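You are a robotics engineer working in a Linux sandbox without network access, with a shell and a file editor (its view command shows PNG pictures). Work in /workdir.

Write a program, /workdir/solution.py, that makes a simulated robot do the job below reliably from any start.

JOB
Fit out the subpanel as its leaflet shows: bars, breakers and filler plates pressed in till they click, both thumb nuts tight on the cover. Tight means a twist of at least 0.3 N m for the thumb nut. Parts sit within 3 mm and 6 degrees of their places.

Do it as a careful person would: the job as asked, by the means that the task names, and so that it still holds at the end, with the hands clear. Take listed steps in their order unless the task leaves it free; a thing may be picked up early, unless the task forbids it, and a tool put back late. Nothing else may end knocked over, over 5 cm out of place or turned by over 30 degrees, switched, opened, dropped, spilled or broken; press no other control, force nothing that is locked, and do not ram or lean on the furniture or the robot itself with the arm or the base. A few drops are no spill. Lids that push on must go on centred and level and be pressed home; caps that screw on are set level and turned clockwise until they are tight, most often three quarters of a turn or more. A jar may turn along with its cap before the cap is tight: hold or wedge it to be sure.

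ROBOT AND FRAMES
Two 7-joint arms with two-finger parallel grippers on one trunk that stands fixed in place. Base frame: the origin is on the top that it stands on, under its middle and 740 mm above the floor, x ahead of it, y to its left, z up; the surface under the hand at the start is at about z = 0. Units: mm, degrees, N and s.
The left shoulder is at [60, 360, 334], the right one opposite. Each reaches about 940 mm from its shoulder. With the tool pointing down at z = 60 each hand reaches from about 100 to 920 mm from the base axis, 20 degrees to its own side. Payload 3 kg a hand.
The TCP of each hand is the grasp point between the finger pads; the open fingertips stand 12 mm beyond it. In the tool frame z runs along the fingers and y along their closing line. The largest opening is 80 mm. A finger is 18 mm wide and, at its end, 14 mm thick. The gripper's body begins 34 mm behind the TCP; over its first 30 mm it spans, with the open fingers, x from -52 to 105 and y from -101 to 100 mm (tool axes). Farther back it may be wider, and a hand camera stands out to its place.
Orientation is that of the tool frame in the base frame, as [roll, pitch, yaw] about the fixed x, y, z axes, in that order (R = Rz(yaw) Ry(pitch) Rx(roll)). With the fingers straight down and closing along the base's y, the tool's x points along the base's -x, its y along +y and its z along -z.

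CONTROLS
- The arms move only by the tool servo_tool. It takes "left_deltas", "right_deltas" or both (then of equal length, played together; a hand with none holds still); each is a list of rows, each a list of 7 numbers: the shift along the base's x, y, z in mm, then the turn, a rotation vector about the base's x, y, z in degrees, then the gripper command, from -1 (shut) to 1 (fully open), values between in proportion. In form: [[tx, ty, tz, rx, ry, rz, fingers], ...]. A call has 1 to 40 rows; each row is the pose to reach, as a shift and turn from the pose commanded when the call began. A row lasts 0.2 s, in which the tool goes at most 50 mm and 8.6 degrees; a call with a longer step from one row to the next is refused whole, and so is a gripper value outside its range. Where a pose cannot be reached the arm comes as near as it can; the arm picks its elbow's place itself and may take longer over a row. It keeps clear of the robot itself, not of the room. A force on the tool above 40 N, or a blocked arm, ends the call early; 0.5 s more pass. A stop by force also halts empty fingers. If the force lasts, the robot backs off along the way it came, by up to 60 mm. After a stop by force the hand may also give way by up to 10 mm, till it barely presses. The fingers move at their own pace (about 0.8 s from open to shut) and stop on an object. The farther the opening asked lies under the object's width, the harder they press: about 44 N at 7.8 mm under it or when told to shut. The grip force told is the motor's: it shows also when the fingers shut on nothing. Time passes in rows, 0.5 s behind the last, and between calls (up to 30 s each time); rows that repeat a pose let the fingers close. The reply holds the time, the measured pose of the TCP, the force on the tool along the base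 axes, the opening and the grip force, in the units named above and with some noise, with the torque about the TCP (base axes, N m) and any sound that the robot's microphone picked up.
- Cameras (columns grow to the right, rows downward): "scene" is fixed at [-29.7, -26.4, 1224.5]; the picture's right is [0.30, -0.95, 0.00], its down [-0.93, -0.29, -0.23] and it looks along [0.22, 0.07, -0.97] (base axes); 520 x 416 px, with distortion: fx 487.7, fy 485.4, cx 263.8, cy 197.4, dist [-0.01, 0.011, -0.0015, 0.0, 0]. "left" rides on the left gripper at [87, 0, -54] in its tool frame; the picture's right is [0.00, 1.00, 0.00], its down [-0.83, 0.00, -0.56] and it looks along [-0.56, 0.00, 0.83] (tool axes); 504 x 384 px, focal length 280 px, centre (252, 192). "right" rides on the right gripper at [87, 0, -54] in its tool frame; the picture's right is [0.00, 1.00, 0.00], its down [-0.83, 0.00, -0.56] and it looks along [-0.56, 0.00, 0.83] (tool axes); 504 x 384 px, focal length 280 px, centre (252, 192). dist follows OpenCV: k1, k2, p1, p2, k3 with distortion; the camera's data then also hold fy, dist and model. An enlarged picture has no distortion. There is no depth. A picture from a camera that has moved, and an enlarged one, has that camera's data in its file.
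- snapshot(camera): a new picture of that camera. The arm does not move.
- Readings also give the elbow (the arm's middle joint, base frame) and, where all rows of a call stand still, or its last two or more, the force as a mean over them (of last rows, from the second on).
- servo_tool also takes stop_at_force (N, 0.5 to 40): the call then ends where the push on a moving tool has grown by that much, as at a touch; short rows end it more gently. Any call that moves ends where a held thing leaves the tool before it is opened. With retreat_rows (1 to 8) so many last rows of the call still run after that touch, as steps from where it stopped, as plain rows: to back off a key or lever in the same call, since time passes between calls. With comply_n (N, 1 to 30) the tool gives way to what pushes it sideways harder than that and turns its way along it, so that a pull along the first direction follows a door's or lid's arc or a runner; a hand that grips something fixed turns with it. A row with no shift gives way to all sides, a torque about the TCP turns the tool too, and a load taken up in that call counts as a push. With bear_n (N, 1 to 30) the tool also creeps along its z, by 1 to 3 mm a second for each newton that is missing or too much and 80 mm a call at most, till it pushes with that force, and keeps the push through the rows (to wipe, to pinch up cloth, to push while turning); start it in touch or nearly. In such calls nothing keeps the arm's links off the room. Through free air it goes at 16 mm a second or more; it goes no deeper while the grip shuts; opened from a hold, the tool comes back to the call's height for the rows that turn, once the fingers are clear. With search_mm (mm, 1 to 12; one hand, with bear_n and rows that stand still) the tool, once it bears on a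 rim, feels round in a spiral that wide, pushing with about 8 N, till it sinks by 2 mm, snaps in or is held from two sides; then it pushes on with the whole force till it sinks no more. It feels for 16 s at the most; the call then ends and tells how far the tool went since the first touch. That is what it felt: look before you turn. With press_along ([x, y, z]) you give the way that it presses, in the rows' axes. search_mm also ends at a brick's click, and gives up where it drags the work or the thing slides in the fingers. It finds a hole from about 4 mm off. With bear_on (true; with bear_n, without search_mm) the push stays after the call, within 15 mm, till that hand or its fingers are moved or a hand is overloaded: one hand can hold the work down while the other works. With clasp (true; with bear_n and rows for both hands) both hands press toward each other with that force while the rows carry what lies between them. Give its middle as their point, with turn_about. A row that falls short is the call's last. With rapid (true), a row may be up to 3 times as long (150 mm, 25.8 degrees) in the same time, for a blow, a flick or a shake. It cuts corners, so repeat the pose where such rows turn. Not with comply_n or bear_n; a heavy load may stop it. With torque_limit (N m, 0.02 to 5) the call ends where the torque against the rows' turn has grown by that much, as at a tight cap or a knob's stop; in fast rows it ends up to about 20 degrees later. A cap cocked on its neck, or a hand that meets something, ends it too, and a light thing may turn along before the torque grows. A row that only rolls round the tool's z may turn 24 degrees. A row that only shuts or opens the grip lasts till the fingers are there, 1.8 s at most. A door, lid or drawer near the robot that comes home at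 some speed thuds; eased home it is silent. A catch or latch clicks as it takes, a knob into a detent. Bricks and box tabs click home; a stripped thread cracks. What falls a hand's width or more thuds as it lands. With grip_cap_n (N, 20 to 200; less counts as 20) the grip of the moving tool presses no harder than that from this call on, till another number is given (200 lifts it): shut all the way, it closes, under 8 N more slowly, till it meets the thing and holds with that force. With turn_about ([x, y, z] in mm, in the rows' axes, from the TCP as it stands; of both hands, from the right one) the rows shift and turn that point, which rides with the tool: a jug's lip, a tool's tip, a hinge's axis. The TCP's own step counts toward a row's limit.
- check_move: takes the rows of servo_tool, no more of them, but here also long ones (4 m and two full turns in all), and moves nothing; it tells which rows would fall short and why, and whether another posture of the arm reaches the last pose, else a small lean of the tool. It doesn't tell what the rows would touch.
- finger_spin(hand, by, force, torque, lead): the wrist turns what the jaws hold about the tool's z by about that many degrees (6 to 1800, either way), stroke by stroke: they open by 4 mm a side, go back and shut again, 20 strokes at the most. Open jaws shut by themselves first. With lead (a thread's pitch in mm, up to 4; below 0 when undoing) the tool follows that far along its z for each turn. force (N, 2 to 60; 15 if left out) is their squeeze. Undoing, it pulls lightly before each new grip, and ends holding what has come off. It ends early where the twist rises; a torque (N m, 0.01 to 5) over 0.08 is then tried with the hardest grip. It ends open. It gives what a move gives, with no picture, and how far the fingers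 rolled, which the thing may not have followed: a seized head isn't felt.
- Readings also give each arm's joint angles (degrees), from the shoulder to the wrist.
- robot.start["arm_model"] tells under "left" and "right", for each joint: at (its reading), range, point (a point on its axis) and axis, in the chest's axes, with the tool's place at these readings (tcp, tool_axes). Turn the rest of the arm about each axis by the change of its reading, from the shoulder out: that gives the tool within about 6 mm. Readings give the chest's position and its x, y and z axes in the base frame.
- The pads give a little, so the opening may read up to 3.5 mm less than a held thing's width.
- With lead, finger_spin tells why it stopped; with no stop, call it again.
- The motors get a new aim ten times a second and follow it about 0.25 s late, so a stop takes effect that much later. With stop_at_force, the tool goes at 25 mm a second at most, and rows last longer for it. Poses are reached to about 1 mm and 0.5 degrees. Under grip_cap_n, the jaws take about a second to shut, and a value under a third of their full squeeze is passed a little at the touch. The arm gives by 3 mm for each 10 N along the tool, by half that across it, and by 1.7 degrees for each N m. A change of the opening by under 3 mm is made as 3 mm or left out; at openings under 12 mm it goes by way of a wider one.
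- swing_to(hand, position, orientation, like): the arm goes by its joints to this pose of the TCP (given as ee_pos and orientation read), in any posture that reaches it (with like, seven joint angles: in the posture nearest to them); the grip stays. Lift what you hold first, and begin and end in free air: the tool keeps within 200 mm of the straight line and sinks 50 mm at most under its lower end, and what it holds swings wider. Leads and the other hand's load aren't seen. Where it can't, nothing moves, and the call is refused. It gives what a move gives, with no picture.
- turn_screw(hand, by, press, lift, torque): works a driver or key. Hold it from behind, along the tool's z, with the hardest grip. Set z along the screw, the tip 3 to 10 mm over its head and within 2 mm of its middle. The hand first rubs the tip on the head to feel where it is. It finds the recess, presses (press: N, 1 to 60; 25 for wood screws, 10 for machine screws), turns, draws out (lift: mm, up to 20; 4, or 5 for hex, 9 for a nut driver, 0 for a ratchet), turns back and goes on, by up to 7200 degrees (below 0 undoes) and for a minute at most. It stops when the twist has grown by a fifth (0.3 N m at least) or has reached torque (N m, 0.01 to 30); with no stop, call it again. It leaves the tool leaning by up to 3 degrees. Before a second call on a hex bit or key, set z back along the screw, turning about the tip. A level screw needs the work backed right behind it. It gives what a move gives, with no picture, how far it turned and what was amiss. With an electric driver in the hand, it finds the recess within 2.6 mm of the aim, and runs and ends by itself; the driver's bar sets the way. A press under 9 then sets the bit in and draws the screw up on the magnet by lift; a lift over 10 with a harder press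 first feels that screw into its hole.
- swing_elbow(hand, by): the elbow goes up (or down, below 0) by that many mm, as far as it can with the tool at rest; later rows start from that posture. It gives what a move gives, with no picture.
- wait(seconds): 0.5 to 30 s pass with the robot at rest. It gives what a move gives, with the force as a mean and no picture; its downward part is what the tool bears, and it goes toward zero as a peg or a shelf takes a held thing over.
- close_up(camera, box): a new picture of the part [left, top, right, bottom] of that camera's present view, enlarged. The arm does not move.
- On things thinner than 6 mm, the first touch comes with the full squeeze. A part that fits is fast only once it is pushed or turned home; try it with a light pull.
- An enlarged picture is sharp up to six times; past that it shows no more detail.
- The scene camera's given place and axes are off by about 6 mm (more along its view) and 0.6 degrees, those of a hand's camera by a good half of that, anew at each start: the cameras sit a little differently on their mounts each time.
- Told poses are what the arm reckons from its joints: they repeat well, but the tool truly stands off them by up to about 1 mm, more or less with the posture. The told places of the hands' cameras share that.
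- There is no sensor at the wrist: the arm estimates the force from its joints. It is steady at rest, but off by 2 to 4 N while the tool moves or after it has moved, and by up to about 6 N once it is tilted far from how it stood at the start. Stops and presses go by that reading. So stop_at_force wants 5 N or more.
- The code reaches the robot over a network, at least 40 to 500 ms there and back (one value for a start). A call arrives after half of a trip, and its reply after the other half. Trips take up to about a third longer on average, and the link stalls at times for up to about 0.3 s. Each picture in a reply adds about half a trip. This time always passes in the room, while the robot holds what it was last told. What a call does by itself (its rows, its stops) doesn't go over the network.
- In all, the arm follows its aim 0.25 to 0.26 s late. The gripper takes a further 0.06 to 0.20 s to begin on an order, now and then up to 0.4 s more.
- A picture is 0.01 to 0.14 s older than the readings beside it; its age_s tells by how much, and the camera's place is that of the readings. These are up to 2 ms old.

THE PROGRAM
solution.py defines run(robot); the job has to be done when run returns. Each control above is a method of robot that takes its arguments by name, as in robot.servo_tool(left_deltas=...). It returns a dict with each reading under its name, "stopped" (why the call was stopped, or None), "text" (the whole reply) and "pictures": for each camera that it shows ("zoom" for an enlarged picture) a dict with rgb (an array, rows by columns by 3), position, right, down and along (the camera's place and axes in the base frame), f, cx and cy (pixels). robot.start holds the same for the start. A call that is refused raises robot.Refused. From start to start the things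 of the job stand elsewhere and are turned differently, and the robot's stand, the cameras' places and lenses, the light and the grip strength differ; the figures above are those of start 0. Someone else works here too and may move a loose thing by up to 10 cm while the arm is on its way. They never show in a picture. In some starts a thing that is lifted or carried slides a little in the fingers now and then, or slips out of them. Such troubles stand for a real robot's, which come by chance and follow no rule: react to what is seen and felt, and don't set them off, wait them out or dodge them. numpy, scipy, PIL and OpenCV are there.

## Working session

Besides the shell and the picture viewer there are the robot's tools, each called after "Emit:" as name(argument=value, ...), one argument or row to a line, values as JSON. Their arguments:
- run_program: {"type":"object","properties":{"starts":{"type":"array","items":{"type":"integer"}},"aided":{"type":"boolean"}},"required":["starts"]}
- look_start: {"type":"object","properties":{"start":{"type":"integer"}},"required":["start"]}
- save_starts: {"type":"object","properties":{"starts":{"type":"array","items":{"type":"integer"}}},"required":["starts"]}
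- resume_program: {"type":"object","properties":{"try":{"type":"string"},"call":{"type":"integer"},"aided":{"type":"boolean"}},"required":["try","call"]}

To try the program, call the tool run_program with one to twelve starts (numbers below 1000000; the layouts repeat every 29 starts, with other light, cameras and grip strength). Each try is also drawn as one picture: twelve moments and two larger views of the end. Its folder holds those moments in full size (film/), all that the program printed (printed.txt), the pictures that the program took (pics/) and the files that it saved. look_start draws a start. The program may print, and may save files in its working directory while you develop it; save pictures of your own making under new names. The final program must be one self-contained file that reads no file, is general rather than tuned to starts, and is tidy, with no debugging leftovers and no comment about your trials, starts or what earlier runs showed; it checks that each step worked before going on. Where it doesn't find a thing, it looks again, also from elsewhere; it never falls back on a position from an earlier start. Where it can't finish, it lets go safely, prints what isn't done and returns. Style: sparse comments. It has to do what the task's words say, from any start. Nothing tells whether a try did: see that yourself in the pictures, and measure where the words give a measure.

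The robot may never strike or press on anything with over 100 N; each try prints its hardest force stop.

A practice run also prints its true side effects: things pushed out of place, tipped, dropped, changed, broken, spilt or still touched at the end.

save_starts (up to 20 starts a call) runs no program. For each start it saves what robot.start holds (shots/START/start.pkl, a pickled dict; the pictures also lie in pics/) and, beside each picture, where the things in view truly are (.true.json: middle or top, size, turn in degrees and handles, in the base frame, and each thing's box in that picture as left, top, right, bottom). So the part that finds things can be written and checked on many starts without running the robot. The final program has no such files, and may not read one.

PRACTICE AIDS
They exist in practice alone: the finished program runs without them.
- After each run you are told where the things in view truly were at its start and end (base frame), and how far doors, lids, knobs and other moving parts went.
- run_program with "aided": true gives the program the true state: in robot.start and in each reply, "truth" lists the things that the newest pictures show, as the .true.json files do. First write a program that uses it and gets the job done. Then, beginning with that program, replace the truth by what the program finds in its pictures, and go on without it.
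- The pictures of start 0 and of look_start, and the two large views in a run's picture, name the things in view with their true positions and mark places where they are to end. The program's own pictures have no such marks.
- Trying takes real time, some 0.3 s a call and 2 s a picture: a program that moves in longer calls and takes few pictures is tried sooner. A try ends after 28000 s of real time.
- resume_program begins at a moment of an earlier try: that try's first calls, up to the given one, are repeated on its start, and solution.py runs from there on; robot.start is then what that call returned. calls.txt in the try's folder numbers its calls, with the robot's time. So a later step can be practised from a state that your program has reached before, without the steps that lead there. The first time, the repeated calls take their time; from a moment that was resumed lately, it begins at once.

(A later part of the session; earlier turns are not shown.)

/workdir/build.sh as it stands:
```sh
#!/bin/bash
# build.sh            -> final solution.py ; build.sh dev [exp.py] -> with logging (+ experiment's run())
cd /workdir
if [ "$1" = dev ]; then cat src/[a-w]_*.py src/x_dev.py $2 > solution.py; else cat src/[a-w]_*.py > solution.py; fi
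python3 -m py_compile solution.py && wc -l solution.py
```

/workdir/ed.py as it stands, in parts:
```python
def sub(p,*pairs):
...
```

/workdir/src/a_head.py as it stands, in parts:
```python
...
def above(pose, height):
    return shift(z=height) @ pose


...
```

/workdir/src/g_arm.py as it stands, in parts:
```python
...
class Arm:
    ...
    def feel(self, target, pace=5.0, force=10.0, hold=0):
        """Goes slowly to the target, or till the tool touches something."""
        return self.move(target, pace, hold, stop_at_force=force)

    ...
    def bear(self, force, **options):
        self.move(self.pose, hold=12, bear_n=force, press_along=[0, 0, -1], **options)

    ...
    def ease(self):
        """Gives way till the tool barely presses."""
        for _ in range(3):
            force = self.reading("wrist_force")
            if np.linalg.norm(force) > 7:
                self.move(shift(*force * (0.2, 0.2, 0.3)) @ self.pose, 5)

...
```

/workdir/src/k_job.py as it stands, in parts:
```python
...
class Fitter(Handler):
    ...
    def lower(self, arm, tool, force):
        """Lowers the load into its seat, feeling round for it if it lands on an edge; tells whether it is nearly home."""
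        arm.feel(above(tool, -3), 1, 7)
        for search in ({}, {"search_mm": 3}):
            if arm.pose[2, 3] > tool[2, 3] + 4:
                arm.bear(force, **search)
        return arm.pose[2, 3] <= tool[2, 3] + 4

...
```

```bash
cd /workdir && cat src/j_hands.py src/k_job.py
```

```text
# ---------------------------------------------------------------- handling parts

class Handler(Room):
    """Picks parts up, passes them from hand to hand, slides them and sets them down."""

    def hover(self, arm, tool):
        joints, cost = approaches(arm, tool[None])
        if np.isinf(cost[0]):
            raise Setback(f"the {arm.hand} arm cannot reach there")
        pose = above(standoff(tool), HOVER)
        if max(apart(arm.pose, pose)) > 12 or arm.move(pose, 10, hold=1):
            arm.travel(pose, joints[0])

    @contextlib.contextmanager
    def working(self, arm, tool):
        """Brings the hand above a tool pose, and back up afterwards; a pose that fails is liked less from then on."""
        try:
            self.hover(arm, tool)
            with arm.dip():
                yield
        except Setback:
            arm.failed.append(tool)
            raise

    def confirm(self, arm, part):
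        """Looks at a loose part again and notes its pose; forgets the part if it is gone."""
        view, before = arm.look(part.middle, 2 * part.shape.radius + 50), part.pose
        if part.kind == "cover":
            pose, share = fit(part, [view], self.others(part), reaches=(6, 4, 2.5, 1.5, 1))
            found = share > 0.4 and part.at(pose)
        else:
            found = locate(view, [part.name], part.middle, self.others(part), 30, part)
            if not found and agreement(view, part, self.others(part))[2] < 0.75:
                return
        if not found:
            self.forget(part)
            raise Setback(f"the {part.name} is not where it was")
        part.pose, part.trust = nearest_twin(found, before), found.trust
        if max(apart(before, part.pose)) > 8:
            raise Setback(f"the {part.name} lies differently")

    def check_load(self, arm):
        if arm.load and arm.width < 4:
            part, arm.load = arm.held, None
            self.doubts.append(part)
            raise Setback(f"the {part.name} slipped out of the fingers")

    def gauge(self, arm):
        """Measures how the load sits in the fingers; tells whether it could."""
        self.check_load(arm)
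        view = arm.look(arm.held.middle, 1.6 * arm.load.shape.radius + 30)
        tool = view.fingers.pose

        def trial(sink, pitch, x, slack=(20, 0.5, 20, 0.3, 20, 0.1)):
            part = arm.load.at(above(tool, -sink) @ shift(x) @ turn(Y, pitch) @ arm.load.pose)
            part.pose, part.trust = fit(part, [view], self.things, slack, (4, 3, 2, 1.2, 0.8), tool)
            return part

        def outline(part):
            return cv2.contourArea(cv2.convexHull(view.project(apply(part.pose, part.shape.corners)).astype(np.float32)))

        def merit(part):
            step = between(inverse(arm.load.pose), inverse(part.pose) @ tool)
            doubt = np.sqrt(np.linalg.norm(step / (1, 1, 1, 2, 2, 2))) / 25 + max(0, 1 - outline(part) / outline(arm.held)) / 3
            return part.trust + agreement(view, part, self.things)[0] / 2 - doubt

        best = trial(0, 0, 0, (1, 0.5, 0.3, 0.3, 0.1, 0.1))
        if best.trust < 0.75:
            slides = (*itertools.product((0, 7), (0, -10, 10, -20, 20), (0,)), (0, 0, -5), (0, 0, 5), (-7, 0, 0))
            best = max([best] + [trial(*slide) for slide in slides], key=merit)
        if best.trust > 0.55:
            arm.load.pose = inverse(tool) @ best.pose
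        arm.grasp = Grasp(inverse(arm.load.pose), arm.grasp.width, sure=best.trust > 0.55)
        return arm.grasp.sure

    def seize(self, arm, part, grasp):
        """Shuts the jaws and makes the part the arm's load, if it is then felt between them."""
        opening = arm.opening
        arm.grip(0)
        if grasp.width - 6 < arm.width < grasp.width + 4:
            arm.load, arm.grasp, arm.tries = part.at(inverse(grasp.pose)), grasp, 0
        else:
            arm.grip(opening)
        return bool(arm.load)

    def release(self, arm, spare=14):
        part, arm.load = arm.held, None
        arm.grip(arm.width + spare)
        return part

    def pick(self, hold, part):
        arm, grasp = hold.arm, hold.grasp
        with self.working(arm, hold.pose @ grasp.pose):
            arm.grip(80)
            self.confirm(arm, part)
            tool = squared(part) @ grasp.pose
            arm.grip(grasp.opening(16))
            stopped = arm.feel(above(standoff(tool), 60)) or arm.feel(standoff(tool), 4, hold=1)
            if not stopped and max(apart(arm.pose, tool)) > 0.5:
                arm.feel(tool, 2)
            self.things.remove(part)
            if stopped or not self.seize(arm, part, grasp.square or grasp):
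                self.doubts.append(part)
                raise Setback(f"the {part.name} was missed")
            if grasp.width > arm.grasp.width + 8:
                self.doubts.append(self.release(arm))
            if apart(tool, standoff(tool))[0] > 10:
                arm.move(above(standoff(tool), 8), 5)
        if arm.load:
            self.gauge(arm)

    def drag(self, part, press, path):
        arm = press.arm
        with self.working(arm, press.pose @ press.grasp.pose):
            arm.grip(80)
            self.confirm(arm, part)
            tool = squared(part) @ press.grasp.pose
            arm.grip(press.grasp.width)
            if arm.feel(above(tool, 8)) or not arm.feel(above(tool, -6), 1.5, 7):
                self.doubts.append(part)
                raise Setback(f"the {part.name} was missed")
            arm.feel(above(arm.pose, -3), 1, 20)
            for pose in path:
                if arm.move(above(pose @ press.grasp.pose, arm.pose[2, 3] - tool[2, 3]), 6):
                    break
            part.pose = above(arm.pose, tool[2, 3] - arm.pose[2, 3]) @ inverse(tool) @ part.pose
        arm.grip(80)
        self.confirm(arm, part)

    def free_spots(self, part):
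        """Places on the bench in front of both arms, those with the most room for the part first."""
        grid = np.array(list(itertools.product(range(240, 581, 20), range(-340, 401, 20), [12.0])))
        grid = grid[np.min([np.linalg.norm(grid[:, :2] - arm.chain.points[0, :2], axis=1) for arm in self.arms], 0) > 300]
        grid = grid[np.abs(grid[:, 1] - self.panel.middle[1]) > 220]
        room = np.min([thing.distance(grid) for thing in self.others(BENCH)], 0)
        merit = np.minimum(room, max(110, part.shape.radius)) - np.linalg.norm(grid[:, :2] - (420, -120), axis=1) / 12
        found = []
        for spot in grid[np.argsort(-merit)][:400]:
            if all(np.linalg.norm(spot - other) > 70 for other in found):
                found.append(spot)
        return found

    def hand_over(self, giver, grasp):
        taker = giver.other
        for offer, wait in itertools.islice(meetings(giver, grasp, (380, self.panel.middle[1] - 300)), 4):
            with contextlib.suppress(Setback):
                giver.travel(*offer)
                taker.travel(*wait, alone=False)
                break
            self.check_load(giver)
        else:
            raise Setback("the hands cannot meet")
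        self.gauge(giver)
        taker.grip(80)
        part = giver.held
        view = taker.look(part.middle, 2 * part.shape.radius + 20)
        around = [Thing("hand", giver.pose, gripper(round(giver.width))), *self.things]
        pose, share = fit(part, [view], around, (3, 3, 0.1, 0.05, 0.05, 0.3), (5, 4, 2.5, 1.5, 1), part.pose @ grasp.pose)
        tool = (pose if share > 0.4 else part.pose) @ grasp.pose
        if elbow_room(giver.grasp, grasp) < 2:
            raise Setback(f"the {part.name} has slid in the fingers")
        taker.grip(grasp.opening(20))
        stopped = taker.feel(tool @ shift(z=-40)) or taker.feel(tool, 3)
        if stopped or not self.seize(taker, part, grasp):
            taker.move(tool @ shift(z=-70), 10)
            raise Setback(f"the {part.name} was not passed over")
        self.release(giver)
        giver.move(giver.pose @ shift(z=-70), 12)
        self.gauge(taker)

    def set_down(self, arm, pose):
        with self.working(arm, pose @ inverse(arm.load.pose)):
            self.gauge(arm)
            arm.feel(above(pose @ inverse(arm.load.pose), 16), hold=1)
            sure = self.gauge(arm)
            arm.feel(above(pose @ inverse(arm.load.pose), -1.5), 1.5, 7)
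            if sure and arm.held.pose[2, 3] > pose[2, 3] + 11:
                raise Setback("something lies where the part was to go")
            arm.ease()
            part = self.release(arm).at(pose)
            self.things.append(part)
            arm.move(standoff(arm.pose), 5)
        arm.grip(80)
        self.confirm(arm, part)


# ---------------------------------------------------------------- the job

# The leaflet's steps: each part, and where it goes in the subpanel's frame.
STEPS = [("white bar", (-HOLDER_X, HOLDER_Y, HOLDER_Z)),
         ("green bar", (HOLDER_X, HOLDER_Y, HOLDER_Z)),
         ("main breaker", (SLOTS[:2].mean(), ROW_Y, PLATE_Z)),
         *[(f"{colour} breaker", (x, ROW_Y, PLATE_Z)) for colour, x in zip(("red", "blue", "blue", "yellow", "red", "blue"), SLOTS[2:])],
         ("cover", (0, 0, RIM_Z + 1)),
         *[("thumb nut", (x, STUD_Y, RIM_Z + 4)) for x in (-STUD_X, STUD_X)],
         *[("filler plate", (x + 1, ROW_Y, RIM_Z - 3.5)) for x in SLOTS[8:]]]
LEAD_IN = {"bar": 14, "breaker": 17, "cover": 28, "nut": 22, "plate": 12}
PRESS_SPOTS = {"bar": (0, 24), "breaker": (24, 58), "plate": (0, 22)}  # opening of the fingertips, and height on the part
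STROKE, TIGHT, FIRM = 170.0, 0.35, 0.55  # a nut that has stopped three strokes in a row gets a last, firmer one


class Fitter(Handler):
    """Works through the leaflet."""

    def __init__(self, robot):
        super().__init__(robot, [name for name, _ in STEPS])
        self.faults, self.latched = [], []

    def puts(self, part, place, choices):
        """The ways in which an arm can put the part in its place with one of these grasps."""
        seats = twins(part.at(self.panel.pose @ shift(*place)))
        return holds(self.arms, [(seat, grasp) for grasp in choices if can_seat(part, grasp) for seat in seats], self.things, 6, 0.2)

    def aim(self, arm, target):
        """The tool pose that brings the load to the target, as it now sits in the fingers."""
        self.gauge(arm)
        if not can_seat(arm.load, arm.grasp):
            raise Setback(f"the {arm.load.name} has slid in the fingers")
        return target @ inverse(arm.load.pose)

    def lower(self, arm, tool, force):
        """Lowers the load into its seat, feeling round for it if it lands on an edge; tells whether it is nearly home."""
        arm.feel(above(tool, -3), 1, 7)
        for search in ({}, {"search_mm": 3}):
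            if arm.pose[2, 3] > tool[2, 3] + 4:
                arm.bear(force, **search)
        return arm.pose[2, 3] <= tool[2, 3] + 4

    def press_home(self, arm, tool):
        snaps = self.sounds["snap"]
        if self.lower(arm, tool, 16) and self.sounds["snap"] == snaps:
            arm.bear(30)
        arm.ease()
        if self.sounds["snap"] == snaps or arm.pose[2, 3] > tool[2, 3] + 8:
            raise Setback(f"the {arm.load.name} did not click")

    def lay_on(self, arm, tool):
        seated = self.lower(arm, tool, 12)
        arm.ease()
        if not seated:
            raise Setback("the cover did not go over the studs")
        arm.feel(shift(*1.5 * self.panel.pose[:3, 0]) @ arm.pose, 0.5, 6)  # its play goes to the side of the filler plates
        arm.ease()

    def screw_on(self, arm, tool):
        stud = (tool @ arm.load.pose)[:2, 3]
        arm.feel(above(tool, 5), 0.5, 6)
        arm.bear(10, search_mm=3)
        arm.twist(90, 16, bear_n=6, turn_about=(arm.held.middle - arm.pose[:3, 3]).tolist())
        arm.ease()
        self.gauge(arm)
        if arm.held.pose[2, 3] > STUD_TOP - 5:
            raise Setback("the thumb nut did not go onto its stud")
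        nut = self.release(arm, 9)
        spare = arm.chain.high[6] - 20 - arm.joints[6] - STROKE
        start = turn(Z, np.clip(-spare, 90, STROKE) + between(DOWN, arm.pose)[5]) @ DOWN
        start[:3, 3] = *(stud + nut.middle[:2]) / 2, RIM_Z + 25.5  # the fingertips pass over the breakers
        for _ in range(2):
            arm.move(start, hold=1)
        stops = 0
        for _ in range(25):
            arm.grip(0)
            if arm.width < 20:
                self.doubts.append(nut)
                raise Setback("the thumb nut came off its stud")
            stopped = arm.twist(STROKE, torque_limit=TIGHT) if stops < 3 else arm.twist(60, torque_limit=FIRM)
            arm.grip(35)
            if stops == 3:
                return
            stops = stops + 1 if "torque" in (stopped or "") else 0
            arm.twist(-between(arm.pose, start)[5], hold=1)
        self.faults.append("a thumb nut was not felt to get tight")

    def seat(self, put, place):
        arm, part, kind, target = put.arm, put.arm.load, put.arm.load.kind, put.pose
        with self.working(arm, target @ inverse(arm.load.pose)):
            self.aim(arm, target)
            aside = shift(*3 * self.panel.pose[:3, 0] * (kind in ("breaker", "plate")))
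            for height in (75, LEAD_IN[kind] + 5):
                arm.feel(above(aside @ target @ inverse(arm.load.pose), height), hold=1)
            tool = self.aim(arm, target)
            arm.feel(above(tool, LEAD_IN[kind]), 2, 15, hold=2)
            if arm.pose[2, 3] > tool[2, 3] + LEAD_IN[kind] + 8:
                raise Setback(f"something is in the way of the {arm.load.name}")
            {"cover": self.lay_on, "nut": self.screw_on}.get(kind, self.press_home)(arm, tool)
            if arm.load:
                self.release(arm, 8)
            self.panel.shape = self.panel.shape.joined(part.shape, place)
            self.wanted[part.name] -= 1
            if kind in PRESS_SPOTS:
                self.latched.append(part.at(target))

    def next_moves(self, name, arm, grasp, puts):
        """How many more grasps the part needs before it goes in, and the next one, unless the part is first set down."""
        for put in puts:
            if put.arm is arm and put.grasp is grasp:
                return 0, put
        if stands_it_up(name, grasp):
            return 1, None
        if name.endswith("breaker"):
            return 2, None
        upright = Thing(name, np.eye(4))
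        stands = [Hold(2, arm.other, take, upright.pose) for take in grasps(name) if can_seat(upright, take)]
        for (moves, takes), least in itertools.product(((1.6, puts), (2.6, stands)), (12, 7, 3)):
            for take in takes:
                if take.arm is not arm and elbow_room(grasp, take.grasp) > least:
                    return moves - least / 20, take
        return 3, None

    def best_pick(self, part, puts):
        found = picks(self.arms, part, grasps(part.name) + top_grasps(part, SKEWS), self.others(part), 2.5)
        for pick in found if puts else ():
            moves, put = self.next_moves(part.name, pick.arm, pick.grasp.square or pick.grasp, puts)
            pick.cost += 5 * moves + (put or puts[0]).cost
        return min(found, key=COST, default=None)

    def restage(self, arm, puts):
        """Sets the load down so that the next grasp is as good as can be."""
        part, upright, spots = arm.load, stands_it_up(arm.load.name, arm.grasp), self.free_spots(arm.load)
        rests = [rest for rest, _ in RESTS.get(part.kind, [(np.eye(4), 1)]) if np.abs(rest).max(0).min() > 0.97]
        as_held, found = DOWN @ part.pose, []
        for rest in [*rests, as_held]:
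            if found and (upright or rest is as_held):
                break
            poses = [squared(part.at(settled(part.shape, twin @ shift(*-part.shape.middle)))) for twin in twins(part.at(rest))[:2]]
            if rest is as_held:
                poses = [max(above(rest, 14), settled(part.shape, rest), key=lambda pose: pose[2, 3])]
            poses = np.array([shift(*spot[:2]) @ turn(Z, yaw) @ pose for spot in spots for yaw in range(0, 360, 30) for pose in poses])
            poses = poses[gaps(poses, part.shape, self.others(BENCH)) > 12][:120]
            for drop in holds([arm], [(pose, arm.grasp) for pose in poses], self.things, 14, -1)[:10 if upright else 5]:
                pick = self.best_pick(part.at(drop.pose), puts)
                drop.cost += (pick.cost if pick else 50) + apart(arm.held.pose, drop.pose)[1] / 200
                found.append(drop)
        if not found:
            raise Setback(f"no place to set the {part.name} down")
        self.set_down(arm, min(found, key=COST).pose)

    def fetch(self, name, puts):
        """Picks up a part of this name, or else slides one to where it can be picked up, or else clears its neighbour away."""
        parts = self.named(name)
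        choices = [(pick, part) for part in parts if (pick := self.best_pick(part, puts))]
        if choices:
            return self.pick(*min(choices, key=lambda choice: choice[0].cost))
        for part in parts:
            if way := best_drag(self.arms, part, self.others(part)):
                return self.drag(part, *way)
        for other in sorted(self.named(*KEY_PAINTS), key=lambda other: parts[0].distance(other.middle)):
            if parts[0].distance(other.middle) < 200 and (pick := self.best_pick(other, [])):
                return self.pick(pick, other)
        raise Setback(f"no way to get hold of the {name}")

    def advance(self, name, place):
        """Makes the next move toward putting a part in its place."""
        arm = next((arm for arm in self.arms if arm.load), None)
        if arm:
            self.check_load(arm)
            if arm.load.name != name:
                return self.restage(arm, [])
        puts = self.puts(Thing(name, np.eye(4)), place, grasps(name) + ([arm.grasp] if arm else []))
        if not arm:
            self.account(name)
            return self.fetch(name, puts)
        moves, put = self.next_moves(name, arm, arm.grasp, puts)
        arm.tries += 1
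        if not put or arm.tries > 2:
            self.restage(arm, puts)
        elif moves:
            self.hand_over(arm, put.grasp)
        else:
            self.seat(put, place)

    def press_again(self, part):
        opening, height = PRESS_SPOTS[part.kind]
        ways = [(part.pose, Grasp(shift(z=height + 12) @ turn(Z, yaw) @ DOWN, opening)) for yaw in (0, 180)]
        for press in holds(self.arms, ways, self.things, 0, -3)[:1]:
            arm, tool = press.arm, press.pose @ press.grasp.pose
            with contextlib.suppress(Setback), self.working(arm, tool):
                arm.grip(opening)
                if not arm.feel(above(tool, 16), hold=2) and arm.feel(above(tool, -5), 1, 7):
                    arm.bear(30)
                    arm.ease()

    def unlatched(self):
        return len(self.latched) - self.sounds["snap"] + self.sounds["pop"]

    def secure(self, place):
        """Presses the fitted parts, the nearest first, till as many latches have snapped again as were heard to pop open."""
        spot = apply(self.panel.pose, place)
        parts = sorted((part for part in self.latched if part.kind != "bar" or self.wanted["cover"]), key=lambda part: part.distance(spot))
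        for part in parts[:3] + parts * 2:
            if self.unlatched() > 0:
                self.press_again(part)
        if self.unlatched() > 0:
            self.faults.append("a part was heard to pop loose and did not click in again")
        self.sounds["snap"] += self.unlatched()

    def put_in(self, name, place):
        count, trouble = self.wanted[name], "it took too many moves"
        for arm in self.arms:
            arm.failed, arm.refused = [], []
        self.searches = 0
        for _ in range(30):
            try:
                self.advance(name, place)
            except Setback as setback:
                trouble = setback
            if self.wanted[name] < count:
                return self.secure(place)
        raise Setback(trouble)

    def stand_back(self):
        for arm in self.arms * 4:
            with contextlib.suppress(Setback):
                self.check_load(arm)
                if arm.load:
                    self.restage(arm, [])
        for arm in self.arms:
            if arm.load:
                with contextlib.suppress(Setback), arm.dip():
                    arm.feel(above(arm.pose, -arm.pose[2, 3]), force=7)
                    self.things.append(self.release(arm))
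        for arm in self.arms * 2:
            with contextlib.suppress(Setback):
                arm.park()


def run(robot):
    fitter, steps = Fitter(robot), list(STEPS)
    try:
        fitter.get_bearings()
        while steps:
            fitter.put_in(*steps[0])
            steps.pop(0)
    except Setback as setback:
        fitter.faults.append(f"{setback}, so these are not fitted: {', '.join(name for name, _ in steps)}")
    fitter.stand_back()
    print(f"Not done: {'; '.join(fitter.faults)}." if fitter.faults else "The subpanel is fitted out.")
```

Emit:
resume_program(
  try="039_start205",
  call=392,
  aided=true,
)

```text
start 205: the program ran to its end; ended at 720 s after 1 calls; force stops 0; side effects: pn breaker7 is still touched; picture: runs/047_start205/film.png
truly, at the start (base frame, mm): subpanel cover middle [251.0, 452.0, 26.0], turned 104.0 degrees; white neutral bar middle [441.0, 200.0, 7.0], turned 84.0 degrees; green ground bar middle [505.0, -6.0, 7.0], turned 53.0 degrees; white main breaker middle [220.0, -207.0, 25.0], turned -163.0 degrees; red breaker middle [154.0, 72.0, 12.0], turned 97.0 degrees; blue breaker middle [544.0, -185.0, 12.0], turned -152.0 degrees; blue breaker middle [241.0, -349.0, 12.0], turned 37.0 degrees; yellow breaker middle [427.0, -111.0, 12.0], turned -150.0 degrees; red breaker middle [469.0, -310.0, 12.0], turned -169.0 degrees; blue breaker middle [410.0, -198.0, 12.0], turned 153.0 degrees; filler plate middle [317.0, -147.0, 11.0], turned 62.0 degrees; filler plate middle [409.0, -391.0, 11.0], turned 109.0 degrees; thumb nut middle [496.0, 202.0, 9.0], turned 154.0 degrees; thumb nut middle [464.0, 92.0, 9.0], turned -122.0 degrees; subpanel leaflet middle [671.0, 108.0, 133.0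], turned -90.0 degrees; cover rest middle [297.0, 396.0, 9.0], turned -84.0 degrees
truly, at the end (base frame, mm): subpanel cover middle [251.0, 452.0, 26.0], turned 104.0 degrees; white neutral bar middle [273.0, 166.0, 42.0], turned -90.0 degrees; green ground bar middle [273.0, 34.0, 42.0], turned 90.0 degrees; white main breaker middle [353.0, 202.0, 51.0], turned -90.0 degrees; red breaker middle [154.0, 72.0, 12.0], turned 97.0 degrees; blue breaker middle [544.0, -185.0, 12.0], turned -152.0 degrees; blue breaker middle [241.0, -349.0, 12.0], turned 37.0 degrees; yellow breaker middle [427.0, -111.0, 12.0], turned -150.0 degrees; red breaker middle [353.0, 164.0, 52.0], turned -90.0 degrees; blue breaker middle [410.0, -198.0, 12.0], turned 153.0 degrees; filler plate middle [317.0, -147.0, 11.0], turned 62.0 degrees; filler plate middle [409.0, -391.0, 11.0], turned 109.0 degrees; thumb nut middle [496.0, 202.0, 9.0], turned 154.0 degrees; thumb nut middle [464.0, 92.0, 9.0], turned -122.0 degrees; cover rest middle [297.0, 396.0, 9.0], turned -84.0 degrees; subpanel leaflet middle [671.0, 108.0, 133.0], turned -90.0 degrees
['left_ee_pos: [353.4, 164.0, 74.1]', 'right_ee_pos: [381.1, -359.7, 777.8]', "stopped in row 18 (left hand): the force on the tool changed by as much as was asked; the commanded pose now lies on the row's line, as far along as the tool got"]
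[]
```

Emit:
resume_program(
  try="039_start205",
  call=395,
  aided=true,
)

```text
start 205: the program ran to its end; ended at 725 s after 1 calls; force stops 1, the hardest at 87 N; side effects: none; picture: runs/048_start205/film.png
truly, at the start (base frame, mm): subpanel cover middle [251.0, 452.0, 26.0], turned 104.0 degrees; white neutral bar middle [441.0, 200.0, 7.0], turned 84.0 degrees; green ground bar middle [505.0, -6.0, 7.0], turned 53.0 degrees; white main breaker middle [220.0, -207.0, 25.0], turned -163.0 degrees; red breaker middle [154.0, 72.0, 12.0], turned 97.0 degrees; blue breaker middle [544.0, -185.0, 12.0], turned -152.0 degrees; blue breaker middle [241.0, -349.0, 12.0], turned 37.0 degrees; yellow breaker middle [427.0, -111.0, 12.0], turned -150.0 degrees; red breaker middle [469.0, -310.0, 12.0], turned -169.0 degrees; blue breaker middle [410.0, -198.0, 12.0], turned 153.0 degrees; filler plate middle [317.0, -147.0, 11.0], turned 62.0 degrees; filler plate middle [409.0, -391.0, 11.0], turned 109.0 degrees; thumb nut middle [496.0, 202.0, 9.0], turned 154.0 degrees; thumb nut middle [464.0, 92.0, 9.0], turned -122.0 degrees; subpanel leaflet middle [671.0, 108.0, 133.0], turned -90.0 degrees; cover rest middle [297.0, 396.0, 9.0], turned -84.0 degrees
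truly, at the end (base frame, mm): subpanel cover middle [251.0, 452.0, 26.0], turned 104.0 degrees; white neutral bar middle [273.0, 166.0, 42.0], turned -90.0 degrees; green ground bar middle [273.0, 34.0, 42.0], turned 90.0 degrees; white main breaker middle [353.0, 202.0, 51.0], turned -90.0 degrees; red breaker middle [154.0, 72.0, 12.0], turned 97.0 degrees; blue breaker middle [544.0, -185.0, 12.0], turned -152.0 degrees; blue breaker middle [241.0, -349.0, 12.0], turned 37.0 degrees; yellow breaker middle [427.0, -111.0, 12.0], turned -150.0 degrees; red breaker middle [353.0, 164.0, 51.0], turned -90.0 degrees; blue breaker middle [410.0, -198.0, 12.0], turned 153.0 degrees; filler plate middle [317.0, -147.0, 11.0], turned 62.0 degrees; filler plate middle [409.0, -391.0, 11.0], turned 109.0 degrees; thumb nut middle [496.0, 202.0, 9.0], turned 154.0 degrees; thumb nut middle [464.0, 92.0, 9.0], turned -122.0 degrees; cover rest middle [297.0, 396.0, 9.0], turned -84.0 degrees; subpanel leaflet middle [671.0, 108.0, 133.0], turned -90.0 degrees
['left_ee_pos: [353.3, 163.8, 171.6]', 'right_ee_pos: [381.1, -359.7, 777.8]', 'stops so far: 1, the hardest at 87 N']
['stops so far: 1, the hardest at 87 N']
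```

```bash
cd /workdir && cat > solution.py <<'E'
def run(robot):
    print([l for l in robot.start["text"].split("\n") if 'right' not in l[:6] and 'chest' not in l])
    print([l for l in robot.wait(seconds=0.5)["text"].split("\n") if 'stop' in l or 'left_w' in l or 'left_ee' in l])
E
```

```text
(no output)
```

Emit:
resume_program(
  try="039_start205",
  call=393,
  aided=false,
)

```text
start 205: the program ran to its end; ended at 721 s after 1 calls; force stops 1, the hardest at 87 N; side effects: pn breaker7 is still touched; picture: runs/049_start205/film.png
truly, at the start (base frame, mm): subpanel cover middle [251.0, 452.0, 26.0], turned 104.0 degrees; white neutral bar middle [441.0, 200.0, 7.0], turned 84.0 degrees; green ground bar middle [505.0, -6.0, 7.0], turned 53.0 degrees; white main breaker middle [220.0, -207.0, 25.0], turned -163.0 degrees; red breaker middle [154.0, 72.0, 12.0], turned 97.0 degrees; blue breaker middle [544.0, -185.0, 12.0], turned -152.0 degrees; blue breaker middle [241.0, -349.0, 12.0], turned 37.0 degrees; yellow breaker middle [427.0, -111.0, 12.0], turned -150.0 degrees; red breaker middle [469.0, -310.0, 12.0], turned -169.0 degrees; blue breaker middle [410.0, -198.0, 12.0], turned 153.0 degrees; filler plate middle [317.0, -147.0, 11.0], turned 62.0 degrees; filler plate middle [409.0, -391.0, 11.0], turned 109.0 degrees; thumb nut middle [496.0, 202.0, 9.0], turned 154.0 degrees; thumb nut middle [464.0, 92.0, 9.0], turned -122.0 degrees; subpanel leaflet middle [671.0, 108.0, 133.0], turned -90.0 degrees; cover rest middle [297.0, 396.0, 9.0], turned -84.0 degrees
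truly, at the end (base frame, mm): subpanel cover middle [251.0, 452.0, 26.0], turned 104.0 degrees; white neutral bar middle [273.0, 166.0, 42.0], turned -90.0 degrees; green ground bar middle [273.0, 34.0, 42.0], turned 90.0 degrees; white main breaker middle [353.0, 202.0, 51.0], turned -90.0 degrees; red breaker middle [154.0, 72.0, 12.0], turned 97.0 degrees; blue breaker middle [544.0, -185.0, 12.0], turned -152.0 degrees; blue breaker middle [241.0, -349.0, 12.0], turned 37.0 degrees; yellow breaker middle [427.0, -111.0, 12.0], turned -150.0 degrees; red breaker middle [353.0, 163.0, 51.0], turned -90.0 degrees; blue breaker middle [410.0, -198.0, 12.0], turned 153.0 degrees; filler plate middle [317.0, -147.0, 11.0], turned 62.0 degrees; filler plate middle [409.0, -391.0, 11.0], turned 109.0 degrees; thumb nut middle [496.0, 202.0, 9.0], turned 154.0 degrees; thumb nut middle [464.0, 92.0, 9.0], turned -122.0 degrees; cover rest middle [297.0, 396.0, 9.0], turned -84.0 degrees; subpanel leaflet middle [671.0, 108.0, 133.0], turned -90.0 degrees
['t: 719.7', 'left_ee_pos: [353.5, 163.8, 72.8]', 'left_orientation: [-179.9, 0.0, 90.1]', 'left_wrist_force: [1.2, -1.6, -0.9]', 'left_mean force: [-0.6, -0.71, 7.9]', 'left_wrist_torque: [0.02, 0.24, 0.19]', 'left_width: 45.5', 'left_gripper_force: 39.0', 'left_joint angles: [25.2, 5.3, 7.6, 163.7, -3.3, 11.1, -53.8]', 'left_elbow: [156.1, 303.1, 641.0]', "left joints allow a turn about the tool's z of: [200.0, -180.0]", 'heard: snap', 'stops so far: 1, the hardest at 87 N', 'stopped in row 2 (left hand): the force on the tool passed its limit at 87 N (the readings are from after the stop); the commanded pose is now the measured one']
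['left_ee_pos: [353.5, 163.8, 72.8]', 'left_wrist_force: [0.7, -0.8, -1.4]', 'left_wrist_torque: [0.11, 0.19, 0.17]', 'left_width: 45.5', 'stops so far: 1, the hardest at 87 N']
```

```bash
cd /workdir && cat > solution.py <<'E'
def show(r):
    print([l for l in r["text"].split("\n") if 'stop' in l or 'left_wrist_f' in l or 'left_ee' in l or 'heard' in l or 'mean' in l or l.startswith('t:')])
def run(robot):
    show(robot.start)
    for force in (12, 20, 30):
        show(robot.servo_tool(left_deltas=[[0, 0, -k, 0, 0, 0, -1] for k in range(1, 16)], stop_at_force=force))
        show(robot.wait(seconds=0.5))
E
```

```text
(no output)
```

Emit:
resume_program(
  try="039_start205",
  call=392,
  aided=false,
)

```text
start 205: the program ran to its end; ended at 728 s after 6 calls; force stops 0; side effects: pn breaker7 is still touched; picture: runs/050_start205/film.png
truly, at the start (base frame, mm): subpanel cover middle [251.0, 452.0, 26.0], turned 104.0 degrees; white neutral bar middle [441.0, 200.0, 7.0], turned 84.0 degrees; green ground bar middle [505.0, -6.0, 7.0], turned 53.0 degrees; white main breaker middle [220.0, -207.0, 25.0], turned -163.0 degrees; red breaker middle [154.0, 72.0, 12.0], turned 97.0 degrees; blue breaker middle [544.0, -185.0, 12.0], turned -152.0 degrees; blue breaker middle [241.0, -349.0, 12.0], turned 37.0 degrees; yellow breaker middle [427.0, -111.0, 12.0], turned -150.0 degrees; red breaker middle [469.0, -310.0, 12.0], turned -169.0 degrees; blue breaker middle [410.0, -198.0, 12.0], turned 153.0 degrees; filler plate middle [317.0, -147.0, 11.0], turned 62.0 degrees; filler plate middle [409.0, -391.0, 11.0], turned 109.0 degrees; thumb nut middle [496.0, 202.0, 9.0], turned 154.0 degrees; thumb nut middle [464.0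, 92.0, 9.0], turned -122.0 degrees; subpanel leaflet middle [671.0, 108.0, 133.0], turned -90.0 degrees; cover rest middle [297.0, 396.0, 9.0], turned -84.0 degrees
truly, at the end (base frame, mm): subpanel cover middle [251.0, 452.0, 26.0], turned 104.0 degrees; white neutral bar middle [273.0, 166.0, 42.0], turned -90.0 degrees; green ground bar middle [273.0, 34.0, 42.0], turned 90.0 degrees; white main breaker middle [353.0, 202.0, 51.0], turned -90.0 degrees; red breaker middle [154.0, 72.0, 12.0], turned 97.0 degrees; blue breaker middle [544.0, -185.0, 12.0], turned -152.0 degrees; blue breaker middle [241.0, -349.0, 12.0], turned 37.0 degrees; yellow breaker middle [427.0, -111.0, 12.0], turned -150.0 degrees; red breaker middle [353.0, 163.0, 51.0], turned -90.0 degrees; blue breaker middle [410.0, -198.0, 12.0], turned 153.0 degrees; filler plate middle [317.0, -147.0, 11.0], turned 62.0 degrees; filler plate middle [409.0, -391.0, 11.0], turned 109.0 degrees; thumb nut middle [496.0, 202.0, 9.0], turned 154.0 degrees; thumb nut middle [464.0, 92.0, 9.0], turned -122.0 degrees; cover rest middle [297.0, 396.0, 9.0], turned -84.0 degrees; subpanel leaflet middle [671.0, 108.0, 133.0], turned -90.0 degrees
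['t: 718.6', 'left_ee_pos: [353.4, 164.0, 74.1]', 'left_wrist_force: [0.6, -1.6, -0.5]', "stopped in row 18 (left hand): the force on the tool changed by as much as was asked; the commanded pose now lies on the row's line, as far along as the tool got"]
['t: 719.9', 'left_ee_pos: [353.3, 164.0, 74.1]', 'left_wrist_force: [0.8, -2.8, -0.6]', "stopped in row 3 (left hand): the force on the tool changed by as much as was asked; the commanded pose now lies on the row's line, as far along as the tool got"]
['t: 721.1', 'left_ee_pos: [353.3, 163.9, 73.9]', 'left_wrist_force: [0.5, -2.1, -1.6]', 'left_mean force: [0.4, -1.51, 0.35]', 'right_mean force: [2.34, 0.3, 1.83]']
['t: 722.5', 'left_ee_pos: [353.4, 163.9, 73.8]', 'left_wrist_force: [0.2, -1.0, 6.4]', "stopped in row 3 (left hand): the force on the tool changed by as much as was asked; the commanded pose now lies on the row's line, as far along as the tool got"]
['t: 723.6', 'left_ee_pos: [353.4, 163.9, 73.8]', 'left_wrist_force: [-2.0, -0.9, 5.6]', 'left_mean force: [-0.06, -1.66, 1.26]', 'right_mean force: [2.88, 0.67, 1.79]']
['t: 726.5', 'left_ee_pos: [353.5, 163.7, 72.8]', 'left_wrist_force: [0.6, -2.4, 1.5]', 'heard: snap', "stopped in row 11 (left hand): the force on the tool changed by as much as was asked; the commanded pose now lies on the row's line, as far along as the tool got"]
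['t: 727.7', 'left_ee_pos: [353.5, 163.7, 72.8]', 'left_wrist_force: [0.8, -2.3, 1.1]', 'left_mean force: [1.06, -2.06, 0.96]', 'right_mean force: [1.86, 1.06, 3.54]']
```

```bash
cd /workdir && cat ed.py | head -30 && python3 - <<'E'
from ed import sub
sub('k','''    def press_home(self, arm, tool):
        snaps = self.sounds["snap"]
        if self.lower(arm, tool, 16) and self.sounds["snap"] == snaps:
            arm.bear(30)
        arm.ease()
''','''    def click(self, arm, snaps):
        """Presses down slowly, more firmly each time, till more latches than this have been heard to snap."""
        for force in (26, 32, 36):
            if self.sounds["snap"] == snaps:
                arm.feel(above(arm.pose, -force / 2), 1, force)

    def press_home(self, arm, tool):
        snaps = self.sounds["snap"]
        if self.lower(arm, tool, 16):
            self.click(arm, snaps)
        arm.ease()
''','''                    arm.bear(30)
                    arm.ease()
''','''                    self.click(arm, snaps)
                    arm.ease()
''','''        opening, height = PRESS_SPOTS[part.kind]
''','''        (opening, height), snaps = PRESS_SPOTS[part.kind], self.sounds["snap"]
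''')
E
cat src/x_dev.py; cat sm.py
```

```text
def sub(p,*pairs):
    import glob
    p=glob.glob('/workdir/src/'+p+'_*.py')[0] if len(p)==1 else p
    s=open(p).read()
    for a,b in zip(pairs[::2],pairs[1::2]):
        if isinstance(a,tuple):
            assert s.count(a[0])==1,(p,a,s.count(a[0])); i=s.index(a[0]); j=s.index(a[1],i+1) if a[1] else len(s); s=s[:i]+b+s[j:]
        else:
            assert s.count(a)==1,(p,a,s.count(a)); s=s.replace(a,b)
    open(p,'w').write(s)


import time, pickle, traceback, sys
LOG=open('log.txt','w')
def log(*a):
    with np.printoptions(precision=2,suppress=True,linewidth=200): print(*[round(float(x),2) if isinstance(x,(float,np.floating)) else x for x in a],file=LOG,flush=True)
def v6(T): return between(np.eye(4),T)
PICS=open('pics.pkl','wb'); TRUTH={}; NCALL=[0]
NAMES={'white neutral bar':'white bar','green ground bar':'green bar','white main breaker':'main breaker','subpanel cover':'cover','cover rest':'rest','subpanel leaflet':'leaflet'}
_call=Arm.call
def _logged(s,control,**a):
    NCALL[0]+=1
    who='<'.join(f.name for f in traceback.extract_stack()[-2:-5:-1])
    try: r=_call(s,control,**a); NCALL[0]+='left the tool' in (r['stopped'] or '')
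    except Setback as e:
        log('#',NCALL[0],s.hand[0],who,'REFUSED',e,s.joints.tolist(),np.round(a.get('like',0),1).tolist(),s.other.joints.tolist()); NCALL[0]-=1; raise
    if control in('snapshot','close_up'):
        TRUTH['last']=r.get('truth',[])
        pickle.dump(dict(n=NCALL[0],who=who,hand=s.hand,truth=TRUTH['last'],error=s.eye.error,bench=s.eye.bench,width=s.width,joints=s.joints,things=[(t.name,t.pose,t.shape.blocks if t.name=='panel' else None) for t in s.things[5:]],load=s.load and (s.load.name,s.load.pose)),PICS); PICS.flush()
        for t in r.get('truth',[]): TRUTH[(NAMES.get(t['name'],t['name']),tuple(t['centre']))]=t
        log('#',NCALL[0],s.hand[0],who,control)
    else:
        ex=[l for l in r['text'].split('\n') if l and not l.startswith(('t:','left_','right_','chest','left joints','right joints'))]
        log('#',NCALL[0],s.hand[0],who,r.get('t'),s.reading('ee_pos'),'F',s.reading('wrist_force'),'w',s.width,*(('T',s.reading('wrist_torque'),s.joints.round()) if 'screw_on' in who else ()),{k:v for k,v in a.items() if not k.endswith('deltas') and k not in('hand','position','orientation','like')} or '',*ex)
    return r
Arm.call=_logged
def spy(owner,name,show):
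    f=getattr(owner,name) if owner else globals()[name]
    def g(*a,**k):
        t=time.process_time(); r=f(*a,**k); log('  ',name,f'{time.process_time()-t:.1f}s',*show(r,*a)); return r
    if owner: setattr(owner,name,g)
    else: globals()[name]=g
def th(t): return (t.name,t.middle,'z',t.pose[:3,2],'x',t.pose[:3,0],t.trust) if t else (None,)
spy(None,'locate',lambda r,v,n,s,*a:(n,np.array(s),'->',*th(r)))
spy(None,'tumbled',lambda r,*a:th(r))
spy(Room,'best_fit',lambda r,*a:th(r))
spy(Room,'calibrate',lambda r,s,arm:(v6(arm.eye.error),v6(r)))
def dump(room,f='world.pkl'):
    pickle.dump(dict(things=[(t.name,t.pose,t.shape.blocks if t.name=="panel" else None) for t in room.things[5:]],wanted=room.wanted,doubts=[(t.name,t.pose) for t in room.doubts],eyes=[(a.eye.error,a.eye.bench) for a in room.arms],loads=[a.load and (a.load.name,a.load.pose,a.grasp.width) for a in room.arms],truth=TRUTH),open(f,'wb'))
def audit(room):
    seen=set()
    for t in room.things[6:]:
        c=[(np.linalg.norm((t.middle-k[1])[:2]),k) for k in TRUTH if k!='last' and k[0]==t.name]
        d,k=min(c) if c else (999,None)
        tilt=np.degrees(np.arccos(np.clip(t.pose[2,2],-1,1)))
        if d<15: seen.add(k)
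        if t.name!='leaflet': log('AUDIT','ok' if d<6 and abs(tilt-TRUTH[k]['tilt'])<3 else 'BAD',t.name,t.middle,d,tilt,k and TRUTH[k]['tilt'],t.trust)
    for k in TRUTH:
        if k!='last' and k[0] in KEY_PAINTS and k not in seen: log('AUDIT MISSED',k)
_fit=fit; SHARES=[]
def fit(*a,**k):
    r=_fit(*a,**k); SHARES.append(r[1]); return r
_gauge=Handler.gauge
def gauge(s,arm): SHARES.clear(); return _gauge(s,arm)
Handler.gauge=gauge
spy(Handler,'gauge',lambda r,s,arm:(r,SHARES[0],max(SHARES),*(gr(arm.grasp)[1:] if arm.load else ())))
_route=Arm.route
def route(s,goal,m=25.0):
    if m<25: log('TIGHTROUTE',s.hand,m)
    try: return _route(s,goal,m)
    except Setback: log('NOROUTE',s.hand,s.joints.tolist(),goal.round(1).tolist(),s.other.joints.tolist()); raise
Arm.route=route
def restore(room,w):
    room.things+=[Thing(n,p,f and Shape(*f) or None) for n,p,f in w['things']]; room.panel=room.named('panel')[0]
    if 'wanted' in w: room.wanted=w['wanted']; room.doubts=[Thing(*d) for d in w.get('doubts',[]) if len(d)==2]
    for a,(e,b),l in zip(room.arms,w['eyes'],w['loads']): a.eye.error=e; a.eye.bench=b; a.load=l and Thing(*l[:2]); a.grasp=l and Grasp(inverse(l[1]),l[2]); a.opening=0 if l else a.width
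def pre(owner,name,show):
    f=getattr(owner,name)
    def g(*a,**k):
        log('>>',name,*show(*a)); return f(*a,**k)
    setattr(owner,name,g)
def gr(g): return (g.width,g.pose[:3,3],g.pose[:3,2])
pre(Handler,'pick',lambda s,h,p:(p.name,p.middle,h.arm.hand,h.cost,*gr(h.grasp)))
pre(Handler,'hand_over',lambda s,a,g:gr(g))
pre(Handler,'set_down',lambda s,a,p:(p[:3,3],p[:3,2]))
pre(Fitter,'seat',lambda s,p,pl:(p.arm.load.name,p.arm.hand,p.cost,(p.pose@p.grasp.pose)[:3,0]))
pre(Handler,'drag',lambda s,p,h,q:(p.name,p.middle,h.arm.hand,h.cost,(p.at(q[-1]).middle-p.middle)[:2],between(h.pose,q[-1])[5],*gr(h.grasp)))
pre(Room,'take_stock',lambda s,p,*a:(np.array(p[:2]),list(s.missing()) if len(s.missing())<3 else ''))
pre(Fitter,'press_again',lambda s,p:(p.name,p.middle,s.unlatched()))
pre(Fitter,'put_in',lambda s,n,p:(n,'call',NCALL[0],'t',s.left.readings['t']))
_adv=Fitter.advance
def advance(s,*a):
    try: return _adv(s,*a)
    except Setback as e: log('SETBACK',NCALL[0],e); raise
    finally: dump(s,f'w{NCALL[0]}.pkl')
Fitter.advance=advance
_gb=Room.get_bearings
def get_bearings(s): _gb(s); audit(s) if TRUTH.get('last') else 0; dump(s); dump(s,f'w{NCALL[0]}.pkl')
Room.get_bearings=get_bearings
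_run=run
def run(robot):
    try: _run(robot)
    except Exception: log('CRASH',*[l for l in traceback.format_exc().split('\n') if '~~' not in l][-6:]); print('CRASH')
    log('END cpu',time.process_time(),'calls',NCALL[0])
_init=Room.__init__
def init(s,robot,*a):
    if robot.start['t']>0:
        s0=pickle.load(open('/workdir/shots/0/start.pkl','rb')); robot.start['pictures']=s0['pictures']; robot.start.setdefault('arm_model',s0['arm_model'])
    _init(s,robot,*a)
Room.__init__=init
def resume(run,n):
    NCALL[0]=n; w=pickle.load(open(f'/workdir/runs/{run}/w{n}.pkl','rb'))
    done=STEPS[:14-sum(w['wanted'].values())]; del STEPS[:len(done)]
    def gb(s):
        restore(s,w); s.latched=[Thing(n,s.panel.pose@shift(*p)) for n,p in done if n.split()[-1] in PRESS_SPOTS]; s.sounds['snap']=len(s.latched)
    Room.get_bearings=gb
#!/usr/bin/env python3
"""sm.py RUNGLOB : compact summary of a run's logs"""
import sys,glob,re,os
for d in sorted(glob.glob('/workdir/runs/'+sys.argv[1]),key=lambda d:(d.split('_')[0],int(d.split('start')[-1]))):
    if not os.path.exists(d+'/log.txt'): continue
    L=open(d+'/log.txt').read().split('\n'); out=[]; t=0; hard=0
    for l in L:
        m=re.match(r'# \d+ [lr] \S+ ([\d.]+) ',l)
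        if m: t=float(m[1])
        m=re.search(r'hardest at (\d+)',l)
        if m and int(m[1])>hard:
            hard=int(m[1])
            if hard>38: out.append(f'[{hard}N@{l.split()[1]}]')
        m=re.search(r'heard: [a-z, ]*(pop|crack)|leant',l)
        if m: out.append(f'[{m[0]}@{l.split()[1]}]')
        if l.startswith('>> put_in'):
            m=re.match(r'>> put_in (.*) call (\d+)',l); out.append('| '+''.join(w[0] for w in m[1].split()).upper()+m[2])
        elif l.startswith('>> '):
            k={'pick':'p','hand_over':'h','set_down':'d','seat':'s','drag':'G','take_stock':'.','press_again':'R'}.get(l.split()[1],'?')
            if out and re.fullmatch(r'[phdsGR.?]+',out[-1]): out[-1]+=k
            else: out.append(k)
        elif l.startswith('SETBACK'): out.append('<'+re.sub(r'the (\w+ )?(bar|breaker|nut|plate|cover) ','',l[8:])[:44]+'>')
        elif l.startswith(('CRASH','AUDIT BAD','AUDIT MISSED')): out.append('\n    '+l[:400]+'\n   ')
        elif l.startswith('END'): out.append(l)
    p=open(d+'/printed.txt').read().strip().split('\n') if os.path.exists(d+'/printed.txt') else ['']
    s=' '.join(out); W=int(os.environ.get('W',900))
    print(os.path.basename(d),f't={t:.0f}',s if len(s)<W else s[:W*2//3]+' ... '+s[-W//3:],'::',p[-1][:110])
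```

```bash
cd /workdir && ./build.sh dev
```

```text
2151 solution.py
```

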